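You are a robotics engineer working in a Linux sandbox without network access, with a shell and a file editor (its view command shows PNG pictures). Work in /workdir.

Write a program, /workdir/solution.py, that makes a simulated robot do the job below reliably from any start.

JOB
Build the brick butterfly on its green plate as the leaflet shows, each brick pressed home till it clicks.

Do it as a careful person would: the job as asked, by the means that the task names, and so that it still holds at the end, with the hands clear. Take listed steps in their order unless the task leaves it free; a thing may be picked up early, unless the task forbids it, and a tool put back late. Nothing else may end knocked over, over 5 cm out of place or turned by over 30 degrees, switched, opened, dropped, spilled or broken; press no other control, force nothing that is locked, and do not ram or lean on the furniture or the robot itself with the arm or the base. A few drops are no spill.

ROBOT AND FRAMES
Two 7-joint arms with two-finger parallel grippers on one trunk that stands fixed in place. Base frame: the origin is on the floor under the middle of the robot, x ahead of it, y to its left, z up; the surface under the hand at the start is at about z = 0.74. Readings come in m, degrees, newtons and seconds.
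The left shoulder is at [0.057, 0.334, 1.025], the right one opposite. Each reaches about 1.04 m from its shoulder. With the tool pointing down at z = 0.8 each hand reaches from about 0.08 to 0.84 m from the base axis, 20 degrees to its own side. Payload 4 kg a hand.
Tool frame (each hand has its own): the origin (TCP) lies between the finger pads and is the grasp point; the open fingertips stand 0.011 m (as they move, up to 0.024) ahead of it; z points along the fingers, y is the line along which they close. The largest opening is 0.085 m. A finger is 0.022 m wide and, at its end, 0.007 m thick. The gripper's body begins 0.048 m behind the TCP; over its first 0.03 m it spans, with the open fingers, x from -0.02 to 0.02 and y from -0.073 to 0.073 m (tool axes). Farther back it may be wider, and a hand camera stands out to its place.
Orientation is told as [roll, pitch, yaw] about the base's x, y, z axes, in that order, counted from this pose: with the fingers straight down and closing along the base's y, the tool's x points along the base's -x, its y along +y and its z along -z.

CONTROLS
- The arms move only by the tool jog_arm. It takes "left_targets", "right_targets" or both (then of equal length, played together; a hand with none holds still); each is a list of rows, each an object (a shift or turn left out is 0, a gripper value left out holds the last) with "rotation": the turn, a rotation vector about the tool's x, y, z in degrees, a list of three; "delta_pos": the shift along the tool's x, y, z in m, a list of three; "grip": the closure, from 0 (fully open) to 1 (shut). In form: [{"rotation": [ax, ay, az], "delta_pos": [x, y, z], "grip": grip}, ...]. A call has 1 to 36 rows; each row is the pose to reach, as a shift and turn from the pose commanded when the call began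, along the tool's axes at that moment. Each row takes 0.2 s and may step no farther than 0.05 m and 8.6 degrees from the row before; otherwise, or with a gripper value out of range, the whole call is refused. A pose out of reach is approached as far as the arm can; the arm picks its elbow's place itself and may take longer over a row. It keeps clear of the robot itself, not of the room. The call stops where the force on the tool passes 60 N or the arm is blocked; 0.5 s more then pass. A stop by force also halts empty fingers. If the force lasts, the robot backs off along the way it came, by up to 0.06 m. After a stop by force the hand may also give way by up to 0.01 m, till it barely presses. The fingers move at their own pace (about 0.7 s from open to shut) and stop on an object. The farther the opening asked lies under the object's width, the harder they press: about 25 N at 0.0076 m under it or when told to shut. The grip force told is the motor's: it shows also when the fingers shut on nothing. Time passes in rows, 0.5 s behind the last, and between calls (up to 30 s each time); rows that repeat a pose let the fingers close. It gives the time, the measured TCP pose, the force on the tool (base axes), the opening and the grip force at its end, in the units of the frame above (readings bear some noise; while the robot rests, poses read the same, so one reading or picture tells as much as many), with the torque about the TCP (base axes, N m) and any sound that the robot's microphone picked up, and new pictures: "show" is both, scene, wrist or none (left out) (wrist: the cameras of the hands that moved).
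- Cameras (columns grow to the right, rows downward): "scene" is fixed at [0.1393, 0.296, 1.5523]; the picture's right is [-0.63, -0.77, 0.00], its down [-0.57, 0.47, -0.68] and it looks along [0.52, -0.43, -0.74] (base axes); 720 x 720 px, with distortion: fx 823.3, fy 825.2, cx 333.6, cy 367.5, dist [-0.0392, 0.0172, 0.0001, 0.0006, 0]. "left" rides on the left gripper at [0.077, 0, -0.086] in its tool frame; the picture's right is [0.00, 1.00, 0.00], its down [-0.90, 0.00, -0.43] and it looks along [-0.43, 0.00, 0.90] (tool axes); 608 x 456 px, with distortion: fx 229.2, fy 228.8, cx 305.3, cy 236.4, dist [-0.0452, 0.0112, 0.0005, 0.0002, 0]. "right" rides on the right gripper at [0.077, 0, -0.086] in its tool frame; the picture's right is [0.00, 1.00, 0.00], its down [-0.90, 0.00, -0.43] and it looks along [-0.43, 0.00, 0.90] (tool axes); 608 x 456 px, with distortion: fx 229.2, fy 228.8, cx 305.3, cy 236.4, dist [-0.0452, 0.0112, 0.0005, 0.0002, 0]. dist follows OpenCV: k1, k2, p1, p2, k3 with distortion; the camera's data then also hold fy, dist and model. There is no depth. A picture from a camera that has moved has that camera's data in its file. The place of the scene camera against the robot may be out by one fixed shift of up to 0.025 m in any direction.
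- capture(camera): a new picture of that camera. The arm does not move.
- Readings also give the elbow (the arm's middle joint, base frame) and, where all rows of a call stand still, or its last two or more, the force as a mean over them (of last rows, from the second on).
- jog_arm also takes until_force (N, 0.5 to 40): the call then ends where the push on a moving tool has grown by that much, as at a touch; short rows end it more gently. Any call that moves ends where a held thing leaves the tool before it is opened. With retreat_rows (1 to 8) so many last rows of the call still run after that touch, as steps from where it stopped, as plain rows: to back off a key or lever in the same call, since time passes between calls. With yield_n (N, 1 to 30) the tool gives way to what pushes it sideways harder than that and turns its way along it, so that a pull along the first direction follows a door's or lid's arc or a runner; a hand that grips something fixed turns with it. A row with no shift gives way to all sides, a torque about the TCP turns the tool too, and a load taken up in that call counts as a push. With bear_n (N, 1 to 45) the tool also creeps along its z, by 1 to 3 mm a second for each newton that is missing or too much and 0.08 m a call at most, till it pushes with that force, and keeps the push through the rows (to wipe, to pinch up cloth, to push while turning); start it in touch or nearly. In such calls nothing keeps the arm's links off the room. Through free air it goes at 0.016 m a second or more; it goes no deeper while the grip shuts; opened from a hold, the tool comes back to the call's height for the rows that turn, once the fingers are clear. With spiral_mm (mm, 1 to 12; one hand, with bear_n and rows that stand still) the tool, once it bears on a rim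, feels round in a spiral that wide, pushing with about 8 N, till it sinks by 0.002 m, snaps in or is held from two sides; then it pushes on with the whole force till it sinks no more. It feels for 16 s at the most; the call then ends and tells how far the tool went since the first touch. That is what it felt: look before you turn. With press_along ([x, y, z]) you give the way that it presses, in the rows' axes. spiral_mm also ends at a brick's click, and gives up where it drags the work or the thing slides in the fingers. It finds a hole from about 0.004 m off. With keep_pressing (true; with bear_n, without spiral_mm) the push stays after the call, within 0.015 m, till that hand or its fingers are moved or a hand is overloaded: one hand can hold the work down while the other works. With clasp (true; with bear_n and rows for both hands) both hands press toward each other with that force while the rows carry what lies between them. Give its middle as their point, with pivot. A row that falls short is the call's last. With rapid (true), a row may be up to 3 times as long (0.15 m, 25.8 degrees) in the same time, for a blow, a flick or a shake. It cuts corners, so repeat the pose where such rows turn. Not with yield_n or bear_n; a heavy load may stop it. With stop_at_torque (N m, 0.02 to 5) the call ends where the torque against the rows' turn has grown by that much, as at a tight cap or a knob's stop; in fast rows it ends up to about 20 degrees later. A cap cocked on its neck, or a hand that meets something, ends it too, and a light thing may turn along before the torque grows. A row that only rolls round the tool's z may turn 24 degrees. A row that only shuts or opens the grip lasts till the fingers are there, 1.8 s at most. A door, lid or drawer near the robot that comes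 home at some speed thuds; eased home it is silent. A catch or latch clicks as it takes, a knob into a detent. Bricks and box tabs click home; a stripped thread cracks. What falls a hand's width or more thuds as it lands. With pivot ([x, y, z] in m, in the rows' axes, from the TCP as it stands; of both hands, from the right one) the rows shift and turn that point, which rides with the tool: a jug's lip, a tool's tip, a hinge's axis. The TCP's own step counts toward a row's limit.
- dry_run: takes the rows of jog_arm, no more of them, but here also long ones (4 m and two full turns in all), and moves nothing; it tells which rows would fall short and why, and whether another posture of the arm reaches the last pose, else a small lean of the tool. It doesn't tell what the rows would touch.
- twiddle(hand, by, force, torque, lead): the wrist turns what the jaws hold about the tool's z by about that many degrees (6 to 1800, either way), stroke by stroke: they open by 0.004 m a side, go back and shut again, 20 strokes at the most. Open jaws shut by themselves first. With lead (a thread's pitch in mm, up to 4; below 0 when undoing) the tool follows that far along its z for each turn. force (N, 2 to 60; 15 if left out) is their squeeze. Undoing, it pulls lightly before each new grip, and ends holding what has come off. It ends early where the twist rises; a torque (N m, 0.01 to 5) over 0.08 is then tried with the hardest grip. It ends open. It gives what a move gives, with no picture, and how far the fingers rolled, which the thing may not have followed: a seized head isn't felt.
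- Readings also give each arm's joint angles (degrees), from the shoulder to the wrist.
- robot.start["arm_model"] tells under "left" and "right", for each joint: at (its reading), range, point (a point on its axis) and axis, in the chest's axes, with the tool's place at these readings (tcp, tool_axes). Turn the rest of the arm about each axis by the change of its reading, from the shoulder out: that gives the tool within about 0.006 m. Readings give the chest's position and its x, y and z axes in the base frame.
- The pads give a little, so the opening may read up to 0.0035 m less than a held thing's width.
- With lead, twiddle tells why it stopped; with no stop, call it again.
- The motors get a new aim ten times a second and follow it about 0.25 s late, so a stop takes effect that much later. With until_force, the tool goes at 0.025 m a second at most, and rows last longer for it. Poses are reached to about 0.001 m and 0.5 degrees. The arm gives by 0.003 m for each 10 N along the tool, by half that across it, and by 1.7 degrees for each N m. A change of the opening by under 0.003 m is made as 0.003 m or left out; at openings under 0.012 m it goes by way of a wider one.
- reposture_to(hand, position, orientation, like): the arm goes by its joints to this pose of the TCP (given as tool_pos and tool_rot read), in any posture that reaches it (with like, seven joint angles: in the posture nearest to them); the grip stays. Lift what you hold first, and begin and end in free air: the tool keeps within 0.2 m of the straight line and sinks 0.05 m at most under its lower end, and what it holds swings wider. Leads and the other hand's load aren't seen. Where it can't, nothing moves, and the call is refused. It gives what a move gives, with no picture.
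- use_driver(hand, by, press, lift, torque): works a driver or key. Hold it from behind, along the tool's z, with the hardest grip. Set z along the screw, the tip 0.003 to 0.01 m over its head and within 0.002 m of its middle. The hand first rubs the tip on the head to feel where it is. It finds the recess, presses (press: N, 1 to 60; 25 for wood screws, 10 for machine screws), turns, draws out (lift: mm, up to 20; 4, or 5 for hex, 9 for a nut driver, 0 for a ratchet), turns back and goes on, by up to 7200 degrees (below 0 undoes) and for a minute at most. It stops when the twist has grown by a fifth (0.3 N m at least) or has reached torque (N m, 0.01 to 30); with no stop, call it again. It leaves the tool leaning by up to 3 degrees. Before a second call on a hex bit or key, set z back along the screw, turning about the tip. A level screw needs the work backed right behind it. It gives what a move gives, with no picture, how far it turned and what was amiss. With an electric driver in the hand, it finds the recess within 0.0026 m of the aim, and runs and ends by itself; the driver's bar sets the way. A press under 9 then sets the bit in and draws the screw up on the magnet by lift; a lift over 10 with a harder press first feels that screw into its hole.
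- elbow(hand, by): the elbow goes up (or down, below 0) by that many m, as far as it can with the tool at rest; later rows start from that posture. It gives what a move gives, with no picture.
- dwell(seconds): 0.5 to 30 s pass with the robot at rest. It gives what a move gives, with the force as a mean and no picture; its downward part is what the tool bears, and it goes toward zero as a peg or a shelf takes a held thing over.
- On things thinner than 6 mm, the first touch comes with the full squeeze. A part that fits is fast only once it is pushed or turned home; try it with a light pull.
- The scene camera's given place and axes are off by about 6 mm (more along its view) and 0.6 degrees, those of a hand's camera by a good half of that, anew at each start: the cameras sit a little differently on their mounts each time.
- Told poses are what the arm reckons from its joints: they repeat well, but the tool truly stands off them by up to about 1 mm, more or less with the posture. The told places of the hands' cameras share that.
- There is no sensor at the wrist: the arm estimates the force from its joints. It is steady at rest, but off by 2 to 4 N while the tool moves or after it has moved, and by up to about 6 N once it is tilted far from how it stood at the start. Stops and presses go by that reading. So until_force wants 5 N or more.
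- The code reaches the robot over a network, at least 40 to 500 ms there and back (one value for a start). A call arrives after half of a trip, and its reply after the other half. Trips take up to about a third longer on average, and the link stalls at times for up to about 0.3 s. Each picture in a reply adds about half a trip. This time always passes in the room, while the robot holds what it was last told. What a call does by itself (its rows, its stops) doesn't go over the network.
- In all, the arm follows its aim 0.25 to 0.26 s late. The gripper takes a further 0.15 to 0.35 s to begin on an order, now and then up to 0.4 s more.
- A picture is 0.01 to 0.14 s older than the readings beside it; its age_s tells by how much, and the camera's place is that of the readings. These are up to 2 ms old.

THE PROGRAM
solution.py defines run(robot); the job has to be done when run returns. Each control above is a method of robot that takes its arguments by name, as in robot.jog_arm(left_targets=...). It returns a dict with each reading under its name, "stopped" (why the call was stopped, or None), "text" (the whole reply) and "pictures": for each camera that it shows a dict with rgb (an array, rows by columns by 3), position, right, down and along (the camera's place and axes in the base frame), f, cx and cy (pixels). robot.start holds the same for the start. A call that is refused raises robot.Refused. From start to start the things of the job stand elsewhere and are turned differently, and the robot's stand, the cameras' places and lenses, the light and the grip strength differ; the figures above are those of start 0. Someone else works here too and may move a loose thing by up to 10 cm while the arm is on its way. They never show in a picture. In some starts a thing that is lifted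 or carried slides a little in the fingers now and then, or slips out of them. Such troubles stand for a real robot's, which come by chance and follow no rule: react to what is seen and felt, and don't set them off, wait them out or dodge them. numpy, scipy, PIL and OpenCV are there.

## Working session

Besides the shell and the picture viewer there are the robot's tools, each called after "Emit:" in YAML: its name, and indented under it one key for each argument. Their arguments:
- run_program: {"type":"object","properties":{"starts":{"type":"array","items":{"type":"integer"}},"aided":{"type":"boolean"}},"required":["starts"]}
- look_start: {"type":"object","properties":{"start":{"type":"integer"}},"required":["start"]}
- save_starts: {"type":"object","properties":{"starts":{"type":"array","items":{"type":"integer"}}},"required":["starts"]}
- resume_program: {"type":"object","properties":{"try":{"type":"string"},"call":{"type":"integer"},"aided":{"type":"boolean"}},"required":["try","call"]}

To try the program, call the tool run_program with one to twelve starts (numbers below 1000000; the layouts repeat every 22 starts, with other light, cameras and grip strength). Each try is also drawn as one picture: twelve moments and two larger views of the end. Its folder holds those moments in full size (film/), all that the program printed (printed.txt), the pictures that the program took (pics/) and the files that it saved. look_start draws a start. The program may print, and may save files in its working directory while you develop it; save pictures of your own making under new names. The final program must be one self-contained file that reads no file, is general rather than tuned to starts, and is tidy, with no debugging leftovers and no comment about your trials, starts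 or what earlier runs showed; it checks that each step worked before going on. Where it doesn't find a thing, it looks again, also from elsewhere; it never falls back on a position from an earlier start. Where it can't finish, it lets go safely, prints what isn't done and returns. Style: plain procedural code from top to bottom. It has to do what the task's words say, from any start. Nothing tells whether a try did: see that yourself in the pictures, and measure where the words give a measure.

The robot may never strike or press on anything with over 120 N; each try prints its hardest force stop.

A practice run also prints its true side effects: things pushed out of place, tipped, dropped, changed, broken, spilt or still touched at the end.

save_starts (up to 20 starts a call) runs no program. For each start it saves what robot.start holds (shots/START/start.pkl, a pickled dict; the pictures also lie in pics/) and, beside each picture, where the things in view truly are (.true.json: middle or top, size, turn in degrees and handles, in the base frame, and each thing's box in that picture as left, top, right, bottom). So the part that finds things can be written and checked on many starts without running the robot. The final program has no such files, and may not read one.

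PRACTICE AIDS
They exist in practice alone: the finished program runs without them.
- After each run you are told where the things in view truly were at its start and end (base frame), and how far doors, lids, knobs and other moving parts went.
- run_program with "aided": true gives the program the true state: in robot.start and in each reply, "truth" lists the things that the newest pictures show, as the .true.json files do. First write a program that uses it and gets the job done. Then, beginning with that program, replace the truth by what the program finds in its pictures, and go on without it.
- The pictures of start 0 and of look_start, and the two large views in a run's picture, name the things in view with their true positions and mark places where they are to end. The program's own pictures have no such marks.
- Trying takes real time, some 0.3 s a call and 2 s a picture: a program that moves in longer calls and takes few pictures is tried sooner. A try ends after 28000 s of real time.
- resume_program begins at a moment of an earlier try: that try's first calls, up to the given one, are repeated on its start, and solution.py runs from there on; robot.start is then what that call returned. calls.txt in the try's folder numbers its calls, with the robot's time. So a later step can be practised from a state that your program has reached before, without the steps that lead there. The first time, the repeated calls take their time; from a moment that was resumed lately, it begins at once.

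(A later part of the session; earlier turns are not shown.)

```bash
cd /workdir/dev && for f in head.py p1_geo.py p4_move.py rec.py vis0.py ex.py; do echo "=== $f"; cat $f; done
```

```text
=== head.py
from types import SimpleNamespace
import cv2
import numpy as np
from numpy.linalg import inv, norm
from scipy.optimize import least_squares
from scipy.spatial.transform import Rotation
FULL_OPENING=0.085
=== p1_geo.py
def frame(p=(0, 0, 0), R=np.eye(3)):
    T = np.eye(4)
    T[:3, :3], T[:3, 3] = R, p
    return T


def turn(axis, degrees):
    return frame(R=Rotation.from_euler(axis, degrees, degrees=True).as_matrix())


def flat(x, y, z, yaw=0.0):
    return frame((x, y, z)) @ turn("z", yaw)


def nudge(v):
    return frame(v[:3], Rotation.from_rotvec(v[3:]).as_matrix())


def six(T):
    return np.r_[T[:3, 3], Rotation.from_matrix(T[:3, :3]).as_rotvec()]


def apply(T, points):
    return points @ T[:3, :3].T + T[:3, 3]


def raised(T, dz):
    return frame((0, 0, dz)) @ T


def yaw_of(T):
    return np.degrees(np.arctan2(T[1, 0], T[0, 0]))


def nearest(angle, to, period=360):
    return angle + period * round((to - angle) / period)


def hand_pose(x, y, z, heading, lean=0.0):
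    """Tool pose with its camera toward `heading` and its fingers leaning that way from straight down."""
    return flat(x, y, z, heading) @ turn("x", 180) @ turn("y", lean)
=== p4_move.py
def tool(s, hand):
    R = Rotation.from_euler("xyz", s.reading[hand + "_tool_rot"], degrees=True).as_matrix()
    return frame(s.reading[hand + "_tool_pos"], R @ np.diag([-1.0, 1.0, -1.0]))


def bearing(s, hand, p):
    d = p[:2] - s.shoulder[hand][:2]
    return np.degrees(np.arctan2(d[1], d[0]))


def heading_of(T):
    return np.degrees(np.arctan2(T[0, 1], -T[1, 1]))


def path(s, hand, goals, step):
    """Poses one row apart through the goals; the wrist turns the way that keeps it off its stop."""
    poses, A = [], s.aim[hand]
    ha = nearest(heading_of(A), bearing(s, hand, A[:3, 3]) + s.wrist_sign[hand] * s.reading[hand + "_joint angles"][6])
    for B in goals:
        hb = nearest(heading_of(B), bearing(s, hand, B[:3, 3]))
        ta, tb = (frame(R=(turn("z", -h) @ T)[:3, :3]) for h, T in ((ha, A), (hb, B)))
        tilt, shift = six(inv(ta) @ tb), B[:3, 3] - A[:3, 3]
        angle = np.hypot(hb - ha, np.degrees(norm(tilt)))
        n = max(1, int(np.ceil(max(norm(shift) / step, angle / 8))))
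        for k in np.arange(1, n + 1) / n:
            poses.append(flat(*(A[:3, 3] + k * shift), ha + k * (hb - ha)) @ ta @ nudge(k * tilt))
        A, ha = B, hb
    return poses


def move(s, hand, *goals, step=0.045, rest=1, opening=None, picture=False, **options):
    """Move through the goals. Returns whether the hand got there without being stopped."""
    poses = path(s, hand, goals, step)
    poses += [poses[-1] if poses else s.aim[hand]] * rest
    while poses:
        back = inv(s.aim[hand])
        steps = [six(back @ T) for T in poses[:36]]
        count = next((k for k, v in enumerate(steps) if norm(v[3:]) > 2.9), len(steps))
        rows = [{"delta_pos": v[:3].tolist(), "rotation": np.degrees(v[3:]).tolist()} for v in steps[:count]]
        if opening is not None:
            rows[0]["grip"] = float(np.clip(1 - opening / FULL_OPENING, 0, 1))
        s.aim[hand], poses = poses[count - 1], poses[count:]
        show = "wrist" if picture and not poses else "none"
        s.reading = s.robot.jog_arm(**{hand + "_targets": rows}, show=show, **options)
        if s.reading["stopped"] or "out of reach" in s.reading["text"]:
            s.aim[hand] = tool(s, hand)
            return False
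    return True
=== rec.py
import pickle
np.set_printoptions(precision=2, suppress=True, linewidth=170)
OUT=[];LOG=[]
def say(*a):
    if not OUT: OUT.append(open('out.txt','w'))
    print(*a,file=OUT[0],flush=True)
def show(T): return np.r_[T[:3,3]*1000,Rotation.from_matrix(T[:3,:3]).as_euler('xyz',degrees=True)]
def brief(r,h):
    return f"t={r['time']} {r[h+'_tool_pos']} {r[h+'_tool_rot']} F={r[h+'_ft_force']} w={r[h+'_width']} j={r[h+'_joint angles']} "+' | '.join(l[:110] for l in r['text'].split('\n') if not l.startswith(('time','left_','right_','chest','truth')) and 'joints allow' not in l)
def begin(robot):
    s=SimpleNamespace(robot=robot,reading=robot.start)
    s.shoulder={h:np.array(robot.start['chest position'])+robot.start['arm_model'][h]['point'][1] for h in('left','right')}
    s.wrist_sign={h:np.sign(robot.start['arm_model'][h]['axis'][6][2]) for h in s.shoulder}
    s.aim={h:tool(s,h) for h in s.shoulder}
    return s
def snap(s,h,tag,*goals,**kw):
    move(s,h,*goals,rest=2,picture=True,**kw);LOG.append((tag,h,dict(s.reading)));say(tag,brief(s.reading,h))
def save(): pickle.dump(LOG,open('log.pkl','wb'))
=== vis0.py
import numpy as np, cv2
from scipy.spatial.transform import Rotation as Rot
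PITCH=0.016; GAP=0.00025; BODY=0.0192; STUD_H=0.0038; STUD_R=0.0046; HOLE_R=0.0029; PLATE_H=0.0064; LIP=0.0064
def frame(p=(0,0,0),R=np.eye(3)):
    T=np.eye(4);T[:3,:3]=R;T[:3,3]=p;return T
def flat(x,y,z,yaw): return frame((x,y,z),Rot.from_euler('z',yaw,degrees=True).as_matrix())
def nudge(v): return frame(v[:3],Rot.from_rotvec(v[3:]).as_matrix())
def apply(T,P): return P@T[:3,:3].T+T[:3,3]
def view_of(p,fix=np.eye(4)):
    R=Rot.from_matrix(np.array([p['right'],p['down'],p['along']],float).T).as_matrix()
    img=cv2.GaussianBlur(p['rgb'].astype(np.float32),(0,0),0.6)
    return dict(T=frame(p['position'],R)@fix,f=np.array([p['f'],p['fy']]),c=np.array([p['cx'],p['cy']]),dist=np.array(p['dist']),img=img,rgb=p['rgb'])
def project(v,P):
    c=(P-v['T'][:3,3])@v['T'][:3,:3]
    z=np.maximum(c[...,2],1e-3);x=c[...,0]/z;y=c[...,1]/z
    k1,k2,p1,p2,k3=v['dist'];r2=np.minimum(x*x+y*y,6)
    g=1+r2*(k1+r2*(k2+r2*k3))
    return np.stack([x*g+2*p1*x*y+p2*(r2+2*x*x),y*g+p1*(r2+2*y*y)+2*p2*x*y],-1)*v['f']+v['c']
def sample(img,uv):
    m=uv.reshape(-1,2).astype(np.float32);n=len(m);pad=-n%256
    m=np.vstack([m,np.zeros((pad,2),np.float32)]).reshape(-1,256,2)
    o=cv2.remap(img,m,None,cv2.INTER_CUBIC,borderMode=cv2.BORDER_REPLICATE)
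    return o.reshape(n+pad,-1)[:n].reshape(uv.shape[:-1]+(-1,))
K=4
def prism(profile,half):
    n=len(profile);V=[];E=[]
    N=[]
    for i in range(n):
        a,b=np.array(profile[i]),np.array(profile[(i+1)%n]);d=(b-a)/np.linalg.norm(b-a);N.append(np.array([d[1],0,-d[0]]))
    for i in range(n):
        (ax,az),(bx,bz)=profile[i],profile[(i+1)%n]
        E.append(((ax,-half,az),(ax,half,az),N[i-1],N[i]))
        for s in(-1,1): E.append(((ax,s*half,az),(bx,s*half,bz),N[i],np.array([0,s,0.])))
    return E
def model(kind):
    nx,ny,h={'2x3':(3,2,BODY),'2x2':(2,2,BODY),'slope':(2,2,BODY),'plate':(10,10,PLATE_H)}[kind]
    a,b=nx*PITCH/2-GAP,ny*PITCH/2-GAP
    prof=[(-a,0),(a,0),(a,h),(-a,h)] if kind!='slope' else [(-a,0),(a,0),(a,LIP),(0,h),(-a,h)]
    P=[];D=[];N1=[];N2=[];T=[]
    for p,q,n1,n2 in prism(prof,b):
        p,q=np.array(p),np.array(q);L=np.linalg.norm(q-p);m=max(1,round(L/0.006))
        t=(0.0008+(np.arange(m*K)+.5)/(m*K)*(L-0.0016))/L
        o=(n1+n2)/np.linalg.norm(n1+n2)
        for g in (p+t[:,None]*(q-p)).reshape(m,K,3): P.append(g);D.append([(q-p)/L]*K);N1.append(n1);N2.append(n2);T.append(0)
    for i in range(1 if kind=='slope' else nx):
        for j in range(ny):
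            c=np.array([(i-(nx-1)/2)*PITCH,(j-(ny-1)/2)*PITCH,h+STUD_H])
            an=((np.arange(6*K)+.5)/(6*K)*2*np.pi).reshape(6,K)
            for g in an:
                u=np.c_[np.cos(g),np.sin(g),0*g];t=np.c_[-np.sin(g),np.cos(g),0*g]
                for r,s,ty in((HOLE_R,1,1),(STUD_R,-1,2)):
                    P.append(c+r*u);D.append(s*t);N1.append([0,0,1]);N2.append([0,0,1]);T.append(ty)
    return dict(P=np.array(P),D=np.array(D),N1=np.array(N1,float),N2=np.array(N2,float),T=np.array(T))
def visible(v,m,T):
    eye=apply(np.linalg.inv(T),v['T'][:3,3]);d=eye-m['P'].mean(1);d/=np.linalg.norm(d,axis=1)[:,None]
    a=(d*m['N1']).sum(1);b=(d*m['N2']).sum(1)
    ok=np.where(m['T']>0,a>0.2,(a*b<0))
    uv=project(v,apply(T,m['P'].mean(1)));h,w=v['img'].shape[:2]
    ok&=(uv>4).all(1)&(uv[:,0]<w-5)&(uv[:,1]<h-5)
    if 'mask' in v: ok&=sample(v['mask'],uv)[:,0]<0.5
    return {k:x[ok] for k,x in m.items()}
def measure(v,m,T,reach):
    uv=project(v,apply(T,m['P']));t=project(v,apply(T,m['P']+1e-4*m['D']))-uv
    n=np.stack([-t[...,1],t[...,0]],-1)/np.linalg.norm(t,axis=-1,keepdims=True)
    s=np.arange(-reach-1,reach+1.01,0.5)
    prof=sample(v['img'],uv[:,:,None]+n[:,:,None]*s[:,None]).mean(1)
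    d=prof[:,2:]-prof[:,:-2];s=s[1:-1]
    r=np.where(m['T'][:,None]>0,d.sum(-1)/3**.5,np.linalg.norm(d,axis=-1))
    pk=(r[:,1:-1]>=r[:,:-2])&(r[:,1:-1]>r[:,2:])
    k=np.argmax(np.where(pk,r[:,1:-1]*np.exp(-.5*(s[1:-1]/reach)**2),-1),1)+1;i=np.arange(len(k))
    a,b,c=r[i,k-1],r[i,k],r[i,k+1]
    off=s[k]+0.25*(a-c)/np.minimum(a-2*b+c,-1e-6)
    st=np.where(pk[i,k-1],np.maximum(b,0),0)
    return uv,n,np.where(st>0,off,0),st
def fit(v,m,T,sig,reaches=(3,2,1.5,1.5,1.5)):
    T0=T.copy();x=np.zeros(6);sig=np.array(sig,float)
    for reach in reaches:
        T=T0@nudge(x);mv=visible(v,m,T);uv,n,off,st=measure(v,mv,T,reach)
        J=np.stack([((project(v,apply(T0@nudge(x+e),mv['P']))-uv)*n).sum(-1).mean(1)/1e-5 for e in np.eye(6)*1e-5],1)
        w0=st**2/(st**2+np.median(st)**2+1)
        dx=np.zeros(6)
        for it in range(6):
            w=w0/(1+((off-J@dx)/(reach/3))**2)**2/0.4**2
            A=J.T@(J*w[:,None])+np.diag(sig**-2)
            dx=np.linalg.solve(A,J.T@(w*off)-x/sig**2)
        x=x+dx
    return T0@nudge(x),dict(m=mv,res=off-J@dx,st=st,w=w,cov=np.linalg.inv(A),uv=uv,n=n)
def draw(v,infos,box,z=5):
    x0,y0,x1,y1=box;im=cv2.resize(v['rgb'][y0:y1,x0:x1,::-1],None,fx=z,fy=z,interpolation=cv2.INTER_CUBIC)
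    for I in infos:
        for g,r,s in zip(I['uv'],I['res'],I['st']):
            for p in g: cv2.circle(im,tuple(np.round(((p-[x0,y0]+.5)*z-.5)*16).astype(int)),16,(0,255,255) if s>0 and abs(r)<.6 else (0,0,255),-1,cv2.LINE_AA,4)
    return im
=== ex.py
import pickle
from scipy.optimize import least_squares
np.set_printoptions(precision=2,suppress=True,linewidth=170)
R0=np.diag([-1.,1,-1]);S={};LOG=[];OUT=open('out.txt','w')
def say(*a): print(*a,file=OUT,flush=True)
def tool(h='right'): r=S['r'];return frame(r[h+'_tool_pos'],Rot.from_euler('xyz',r[h+'_tool_rot'],degrees=True).as_matrix()@R0)
def dn(x,y,z,yaw): return flat(x,y,z,yaw)@frame(R=R0)
def show(T): return np.r_[T[:3,3]*1000,Rot.from_matrix(T[:3,:3]).as_euler('xyz',degrees=True)]
def brief(r,h='right'):
    o='left' if h=='right' else 'right'
    return ' | '.join(l.replace(h+'_','').replace('tool_','').replace('ft_','') for l in r['text'].split('\n') if not l.startswith(('chest',o,h+'_elbow',h+'_joint',h+' joints allow','truth'))).replace('the force on the tool changed by as much as was asked; the commanded pose now lies on the row\'s line, as far along as the tool got','touch')
def jog(rows,h='right',tag='',**kw):
    r=S['robot'].jog_arm(**{h+'_targets':rows},**kw);S['r']=r;LOG.append((tag,h,dict(r)))
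    if tag: say(len(LOG),tag,brief(r,h))
    return r
def go(T,h='right',grip=None,step=0.04,hold=1,**kw):
    D=np.linalg.inv(S.get(h,tool(h)))@T;rv=Rot.from_matrix(D[:3,:3]).as_rotvec(degrees=True);d=D[:3,3]
    n=max(1,int(np.ceil(max(np.linalg.norm(d)/step,np.linalg.norm(rv)/8))))
    rows=[{'rotation':list(rv*k/n),'delta_pos':list(d*k/n)} for k in list(range(1,n+1))+[n]*hold]
    if grip is not None:
        for r in rows: r['grip']=grip
    r=jog(rows,h,**kw);S[h]=T
    if r['stopped'] or 'out of reach' in r['text'] or 'bear_n' in kw: S[h]=tool(h)
    return r
def up(d,h='right'): return frame((0,0,d))@S[h]
def coarse(v,m,T):
    mv=visible(v,m,T);best=(-1e9,)
    for dx in np.arange(-.006,.0061,.001):
      for dy in np.arange(-.006,.0061,.001):
        T1=T@flat(dx,dy,0,0);uv=project(v,apply(T1,mv['P']));t=project(v,apply(T1,mv['P']+1e-4*mv['D']))-uv
        n=np.stack([-t[...,1],t[...,0]],-1)/np.linalg.norm(t,axis=-1,keepdims=True)
        d=(sample(v['img'],uv+n)-sample(v['img'],uv-n)).mean(1)
        s=np.where(mv['T']>0,d.sum(-1)/3**.5,np.linalg.norm(d,axis=-1)).sum()
        if s>best[0]: best=(s,T1)
    return best[1]
FIX=[np.eye(4)]
def look(T,**kw): return view_of(go(T,hold=2,show='wrist',**kw)['pictures']['right'],FIX[0])
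PL=model('plate')
def plate(v,T): return fit(v,PL,coarse(v,PL,T),[.01]*3+[.03]*3,(2,2,1.5,1.5,1.5,1.5))[0]
def calibrate(P0):
    V=[look(dn(P0[0,3]+a,P0[1,3]+b,z,y)) for a,b,z,y in((0,.05,.83,-80),(-.05,-.04,.82,-170),(0,.04,.82,-170),(0,-.05,.83,-260))]
    Ps=[np.linalg.inv(v['T'])@plate(v,P0) for v in V]
    def res(x):
        P=P0@flat(x[6],x[7],0,x[8]);o=[]
        for v,C in zip(V,Ps):
            D=np.linalg.inv(P)@v['T']@nudge(x[:6])@C;o.append(np.r_[D[:3,3]*1000,Rot.from_matrix(D[:3,:3]).as_rotvec()*200])
        return np.r_[np.ravel(o),x[:3]*50,x[3:6]*30]
    r=least_squares(res,[0]*9,x_scale=[.001]*8+[1]);FIX[0]=nudge(r.x[:6]);say('cal',r.x*1000)
    return P0@flat(r.x[6],r.x[7],0,r.x[8])
def yaw_of(T): return np.degrees(np.arctan2(T[1,0],T[0,0]))
def near(y,step,c=-160): return y+step*round((c-y)/step)
def opening(w): return 1-w/0.085
def pick(kind,x,y,yaw,depth=0.011):
    m=model(kind);B=flat(x,y,.74,yaw);g=near(yaw,180)
    go(dn(*tool()[:2,3],.84,yaw_of(tool()@frame(R=R0))))
    go(dn(x,y,.84,-160),grip=0)
    v=look(dn(x,y,.80,g));B=fit(v,m,coarse(v,m,B),[.01,.01,.0005,.001,.001,.1])[0]
    G=dn(B[0,3],B[1,3],.74+BODY-depth+.0233,near(yaw_of(B),180,g))
    go(frame((0,0,.02))@G,grip=opening(.044),hold=3);go(G,tag='at')
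    jog([{'grip':1}]*2,tag='grip');H=np.linalg.inv(tool())@B
    v=look(up(.04),tag='lift');B,I=fit(v,m,tool()@H,[.003,.003,.0005,.003,.05,.03]);H2=np.linalg.inv(tool())@B;say('in hand',show(frame(R=R0)@H),show(frame(R=R0)@H2))
    return m,H2
def hover(m,H,P,loc,dz=0.012):
    G=P@loc@np.linalg.inv(H)
    go(dn(*tool()[:2,3],.84,-160));go(frame((0,0,.05))@G)
    v=look(frame((0,0,dz))@G);P=plate(v,P);B,I=fit(v,m,tool()@H,[.003,.003,.0005,.003,.05,.03]);H=np.linalg.inv(tool())@B
    say('hover plate',show(P),'hand',show(frame(R=R0)@H))
    return H,P
def save(): pickle.dump(LOG,open('log.pkl','wb'))
```

View /workdir/start0/pics/000_scene.png

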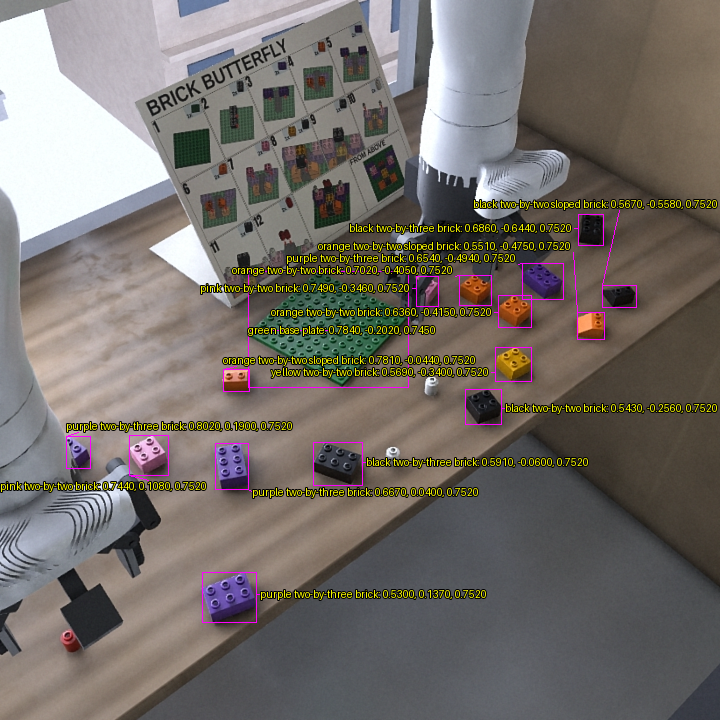

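```bash
cd /workdir && cat solution.py | tail -30; ls shots/0 shots/0/pics; python -c "
import json
d=json.load(open('shots/0/pics/000_scene.true.json'))
print(json.dumps(d)[:2500])
"; ls runs/010_start0 runs/010_start0/pics; cat runs/010_start0/printed.txt | tail -20
```

```text
        if s.reading["stopped"] or "out of reach" in s.reading["text"]:
            s.aim[hand] = tool(s, hand)
            return False
    return True
import pickle
np.set_printoptions(precision=2, suppress=True, linewidth=170)
OUT=[];LOG=[]
def say(*a):
    if not OUT: OUT.append(open('out.txt','w'))
    print(*a,file=OUT[0],flush=True)
def show(T): return np.r_[T[:3,3]*1000,Rotation.from_matrix(T[:3,:3]).as_euler('xyz',degrees=True)]
def brief(r,h):
    return f"t={r['time']} {r[h+'_tool_pos']} {r[h+'_tool_rot']} F={r[h+'_ft_force']} w={r[h+'_width']} j={r[h+'_joint angles']} "+' | '.join(l[:110] for l in r['text'].split('\n') if not l.startswith(('time','left_','right_','chest','truth')) and 'joints allow' not in l)
def begin(robot):
    s=SimpleNamespace(robot=robot,reading=robot.start)
    s.shoulder={h:np.array(robot.start['chest position'])+robot.start['arm_model'][h]['point'][1] for h in('left','right')}
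    s.aim={h:tool(s,h) for h in s.shoulder}
    return s
def snap(s,h,tag,*goals,**kw):
    move(s,h,*goals,rest=2,picture=True,**kw);LOG.append((tag,h,dict(s.reading)));say(tag,brief(s.reading,h))
def save(): pickle.dump(LOG,open('log.pkl','wb'))
def run(robot):
    s=begin(robot)
    for y in (0.02,0.3): snap(s,'left','survey',hand_pose(0.55,y,0.96,0,25)) if y>0.1 else None
    for y in (-0.02,-0.3,-0.58): snap(s,'right','survey',hand_pose(0.55,y,0.96,0,25))
    # close views of whatever lies there
    for x,y,hd in ((.62,-.55,0),(.58,-.3,90),(.58,-.05,-90)): snap(s,'right','close',hand_pose(x,y,0.83,hd))
    move(s,'right',hand_pose(.5,-.4,0.96,0))
    for x,y,hd,ln in ((.62,.1,20,0),(.75,.2,0,30)): snap(s,'left','close',hand_pose(x,y,0.83,hd,ln))
    save()
shots/0:
pics
start.pkl

shots/0/pics:
000_left.json
000_left.png
000_left.true.json
000_right.json
000_right.png
000_right.true.json
000_scene.json
000_scene.png
000_scene.true.json
{"time_s": 0.0, "things": [{"name": "green base plate", "centre": [0.784, -0.202, 0.745], "size": [0.16, 0.16, 0.011], "yaw": -165.0, "tilt": 0, "foot_top_z": [0.74, 0.751], "box": [248, 271, 408, 387]}, {"name": "black two-by-three brick", "centre": [0.591, -0.06, 0.752], "size": [0.048, 0.032, 0.023], "yaw": 28.0, "tilt": 0, "foot_top_z": [0.74, 0.763], "box": [313, 442, 362, 485]}, {"name": "black two-by-three brick", "centre": [0.686, -0.644, 0.752], "size": [0.048, 0.032, 0.023], "yaw": 127.0, "tilt": 0, "foot_top_z": [0.74, 0.763], "box": [578, 214, 603, 245]}, {"name": "purple two-by-three brick", "centre": [0.667, 0.04, 0.752], "size": [0.048, 0.032, 0.023], "yaw": -27.0, "tilt": 0, "foot_top_z": [0.74, 0.763], "box": [215, 443, 248, 489]}, {"name": "purple two-by-three brick", "centre": [0.802, 0.19, 0.752], "size": [0.048, 0.032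, 0.023], "yaw": -77.0, "tilt": 0, "foot_top_z": [0.74, 0.763], "box": [66, 436, 90, 468]}, {"name": "orange two-by-two brick", "centre": [0.636, -0.415, 0.752], "size": [0.032, 0.032, 0.023], "yaw": 95.0, "tilt": 0, "foot_top_z": [0.74, 0.763], "box": [498, 295, 531, 327]}, {"name": "orange two-by-two brick", "centre": [0.702, -0.405, 0.752], "size": [0.032, 0.032, 0.023], "yaw": -82.0, "tilt": 0, "foot_top_z": [0.74, 0.763], "box": [459, 275, 491, 305]}, {"name": "purple two-by-three brick", "centre": [0.654, -0.494, 0.752], "size": [0.048, 0.032, 0.023], "yaw": -5.0, "tilt": 0, "foot_top_z": [0.74, 0.763], "box": [522, 263, 563, 299]}, {"name": "purple two-by-three brick", "centre": [0.53, 0.137, 0.752], "size": [0.048, 0.032, 0.023], "yaw": 74.0, "tilt": 0, "foot_top_z": [0.74, 0.763], "box": [202, 572, 256, 622]}, {"name": "orange two-by-two sloped brick", "centre": [0.551, -0.475, 0.752], "size": [0.032, 0.032, 0.023], "yaw": 41.0, "tilt": 0, "foot_top_z": [0.74, 0.763], "box": [577, 312, 604, 339]}, {"name": "orange two-by-two sloped brick", "centre": [0.781, -0.044, 0.752], "size": [0.032, 0.032, 0.023], "yaw": -37.0, "tilt": 0, "foot_top_z": [0.74, 0.763], "box": [223, 369, 249, 391]}, {"name": "pink two-by-two brick", "centre": [0.749, -0.346, 0.752], "size": [0.032, 0.032, 0.023], "yaw": 111.0, "tilt": 0, "foot_top_z": [0.74, 0.763], "box": [416, 276, 438, 306]}, {"name": "pink two-by-two brick", "centre": [0.744, 0.108, 0.752], "size": [0.032, 0.032, 0.023], "yaw": 88.0, "tilt": 0, "foot_top_z": [0.74, 0.763], "box": [129, 435, 168, 475]}, {"name": "black two-by-two sloped brick", "centre": [0.567, -0.558, 0.75
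runs/010_start0:
calls.txt
film
film.png
log.pkl
out.txt
pics
printed.txt
solution.py

runs/010_start0/pics:
000_left.json
000_left.png
000_right.json
000_right.png
000_scene.json
000_scene.png
004_right.json
004_right.png
005_right.json
005_right.png
006_right.json
006_right.png
008_right.json
008_right.png
009_right.json
009_right.png
013_right.json
013_right.png
016_left.json
016_left.png
017_left.json
017_left.png
```

View /workdir/v/L0.png

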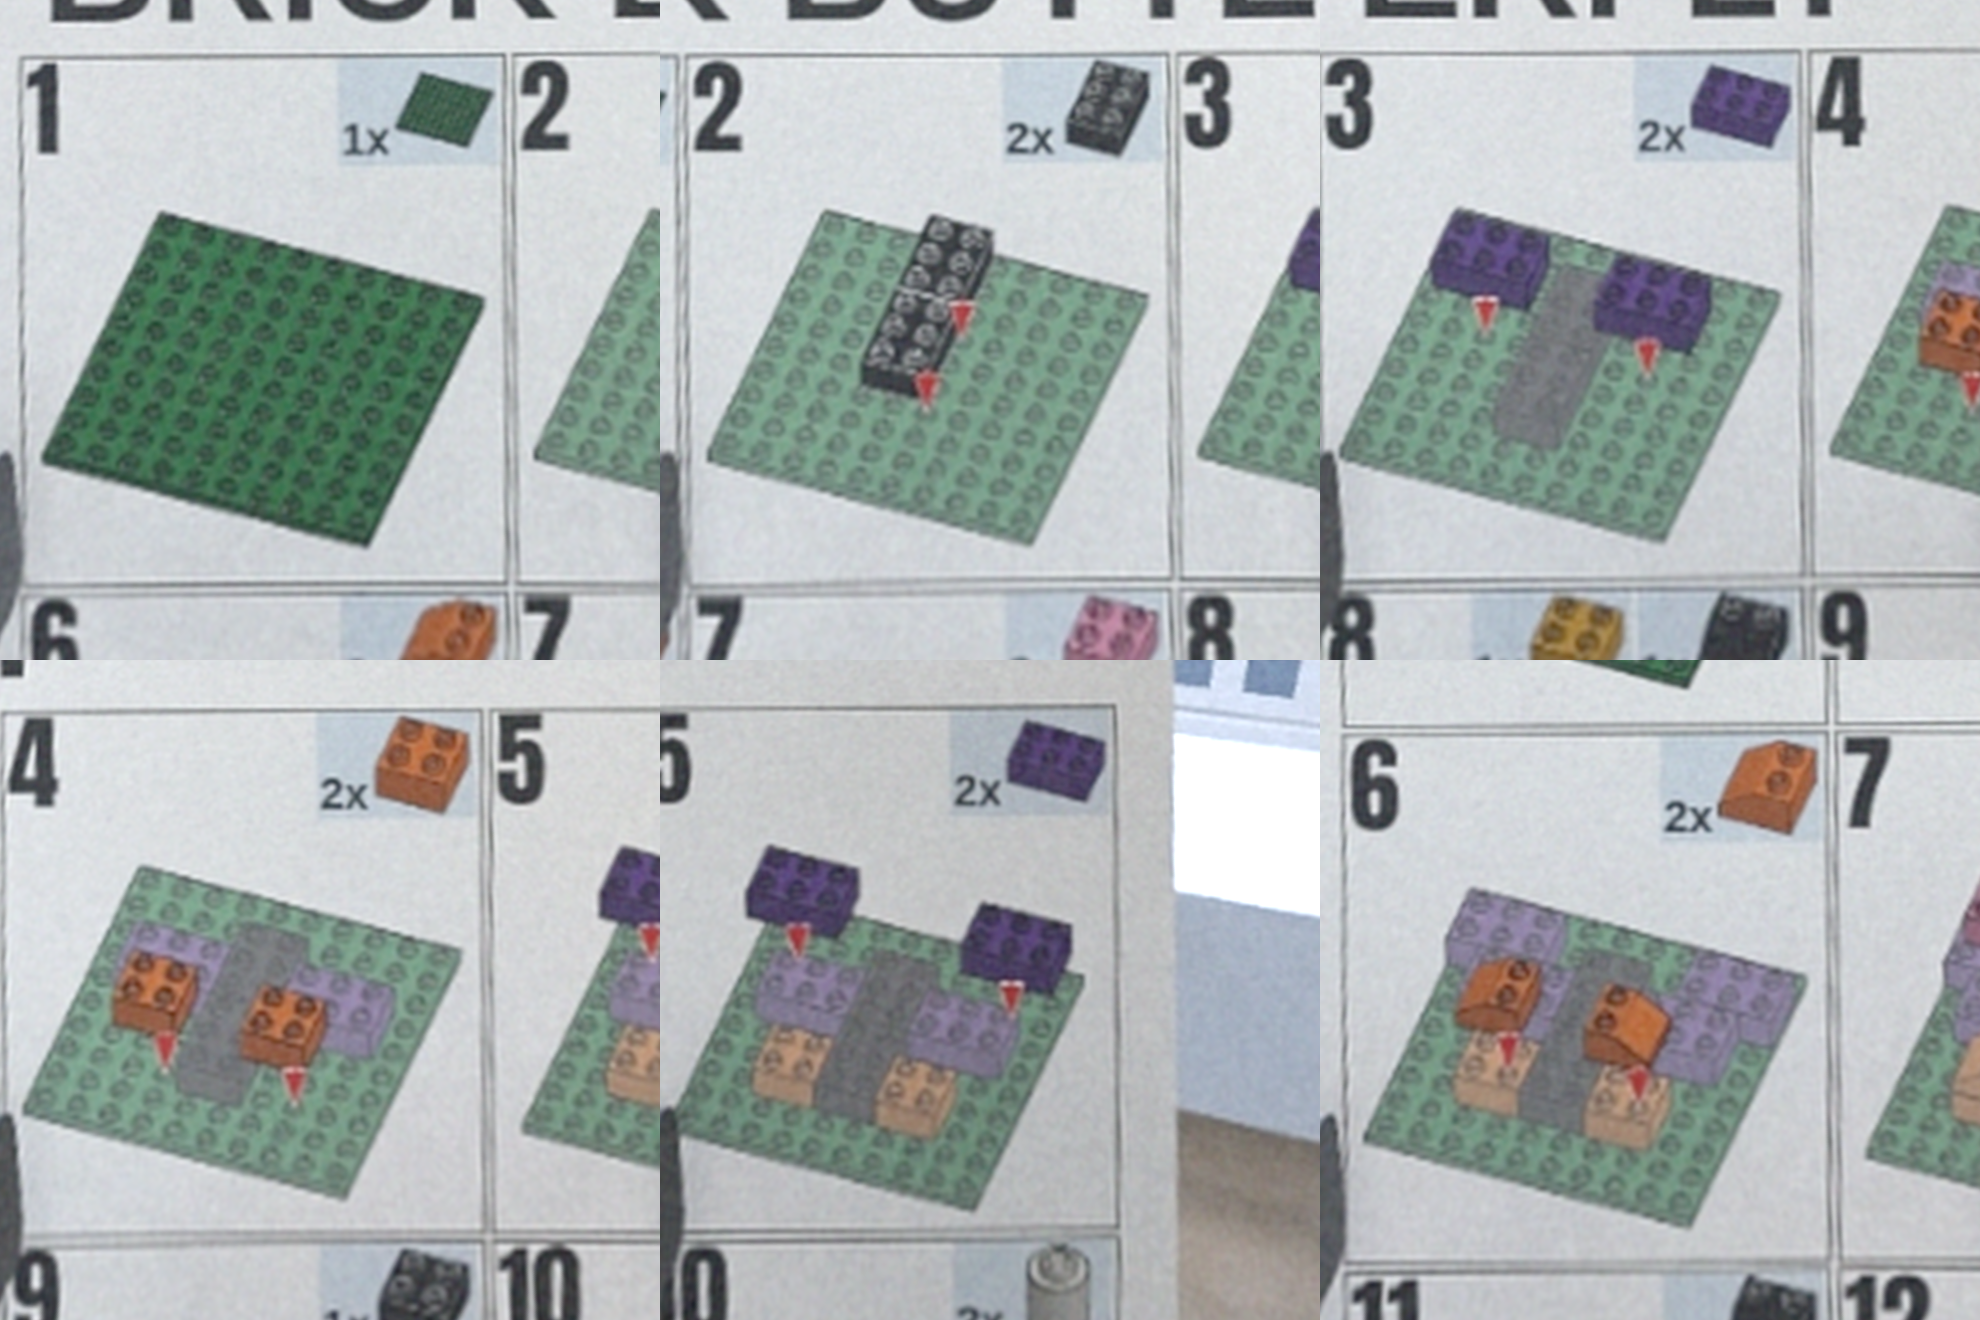

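View /workdir/v/L1.png

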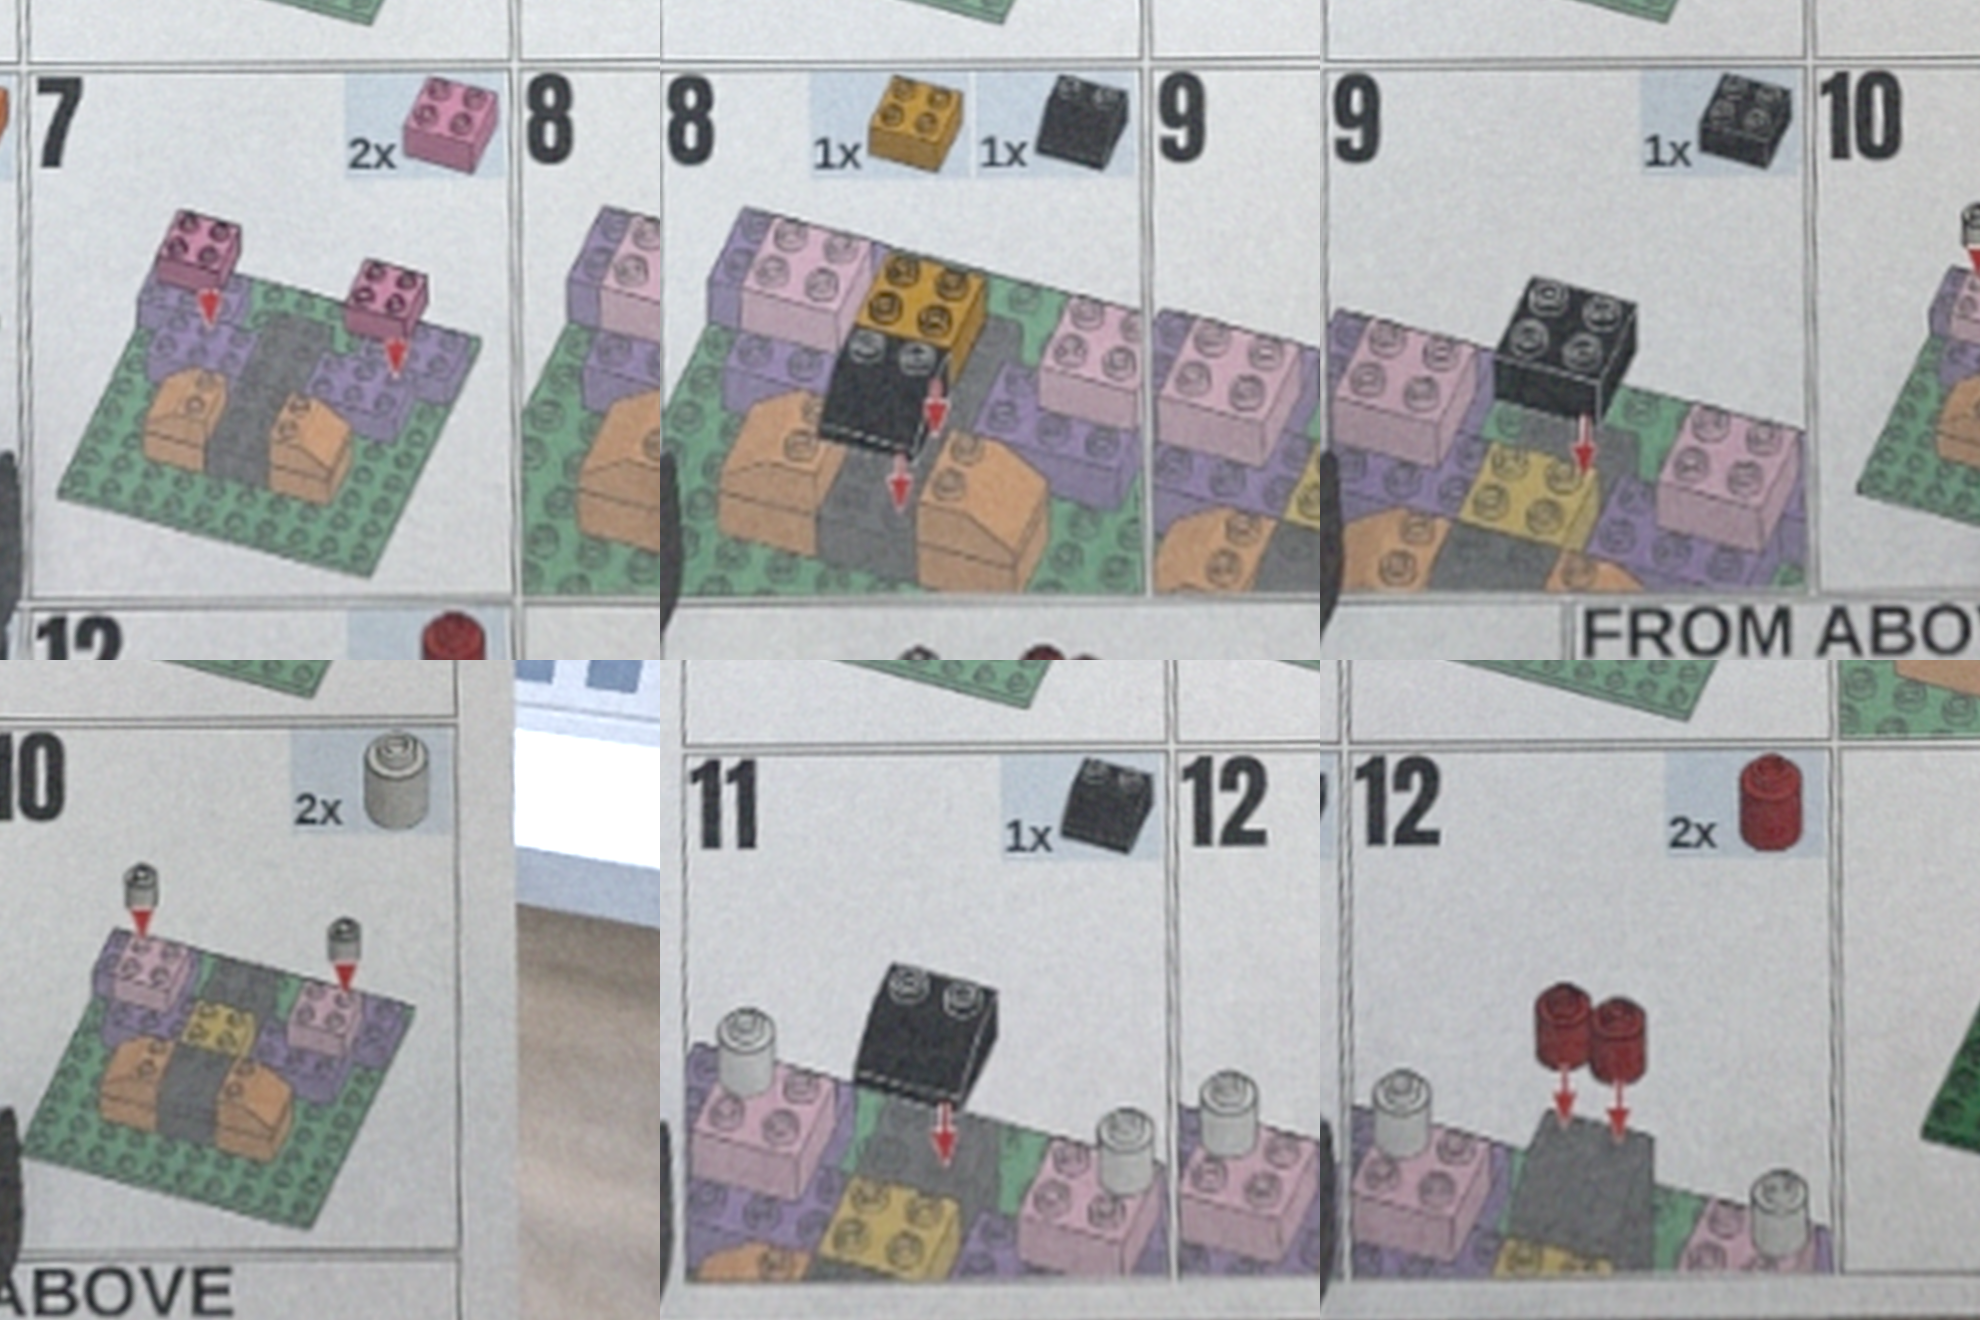

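View /workdir/v/L2.png

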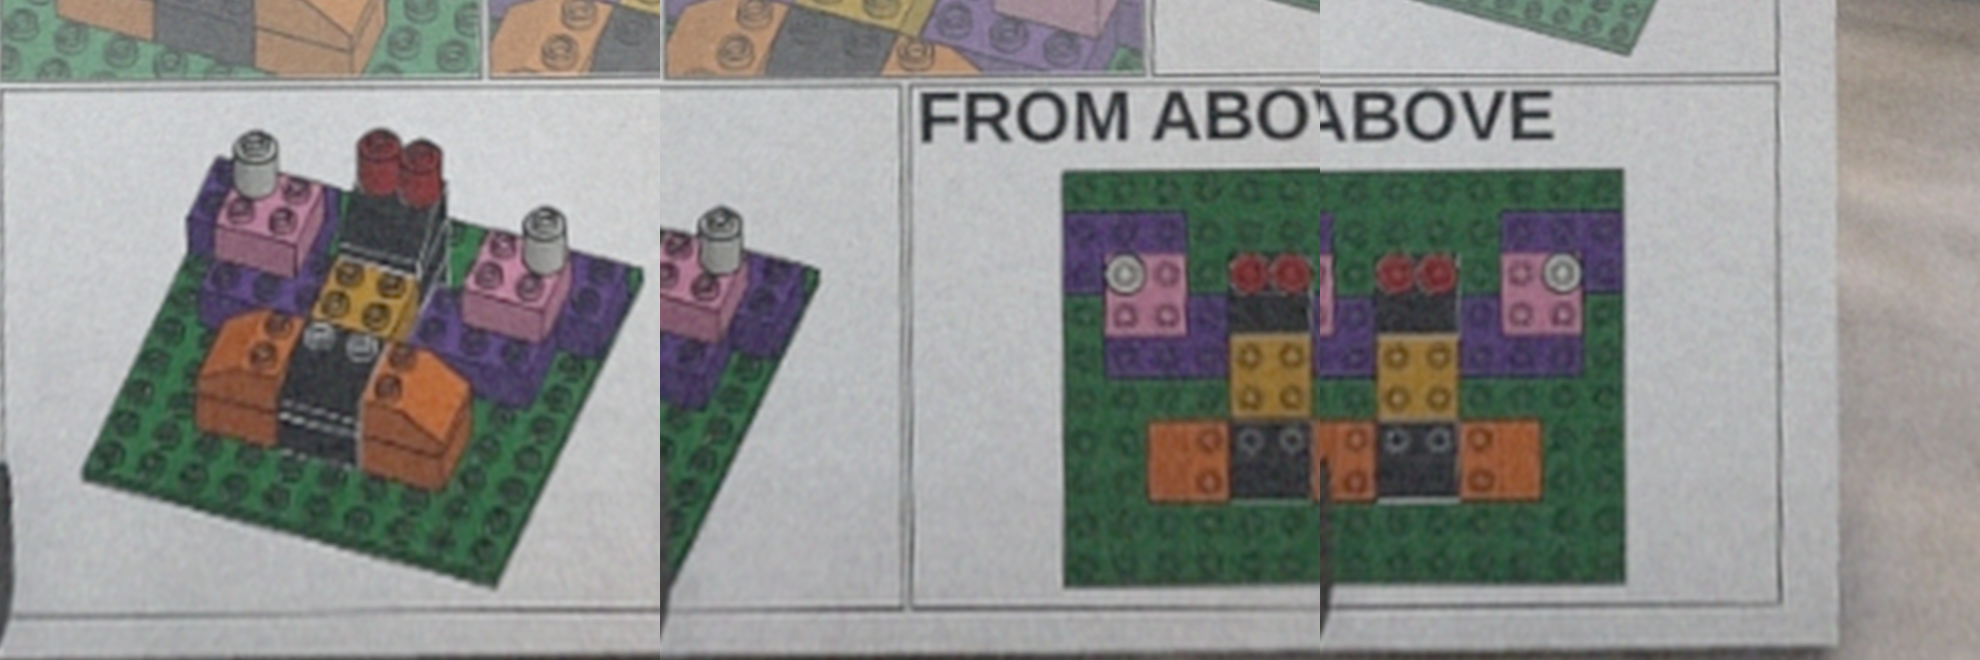

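```bash
cd /workdir && python -c "
import pickle,cv2,numpy as np
ims=[]
for k in range(24):
    im=cv2.imread(f'shots/{k}/pics/000_right.png'); im=cv2.resize(im,None,fx=.5,fy=.5,interpolation=cv2.INTER_AREA); cv2.putText(im,str(k),(5,20),0,.7,(0,255,255),2); ims.append(im)
cv2.imwrite('v/a.png',np.vstack([np.hstack(ims[i*6:i*6+6]) for i in range(4)]))
ims=[]
for k in (0,8,10,12,14,20):
    L=pickle.load(open(f'runs/010_start{k}/log.pkl','rb'))
    ims.append(L[2][2]['pictures']['right']['rgb'][...,::-1])
cv2.imwrite('v/b.png',np.vstack([np.hstack(ims[i*3:i*3+3]) for i in range(2)]))
"
```

```text
(no output)
```

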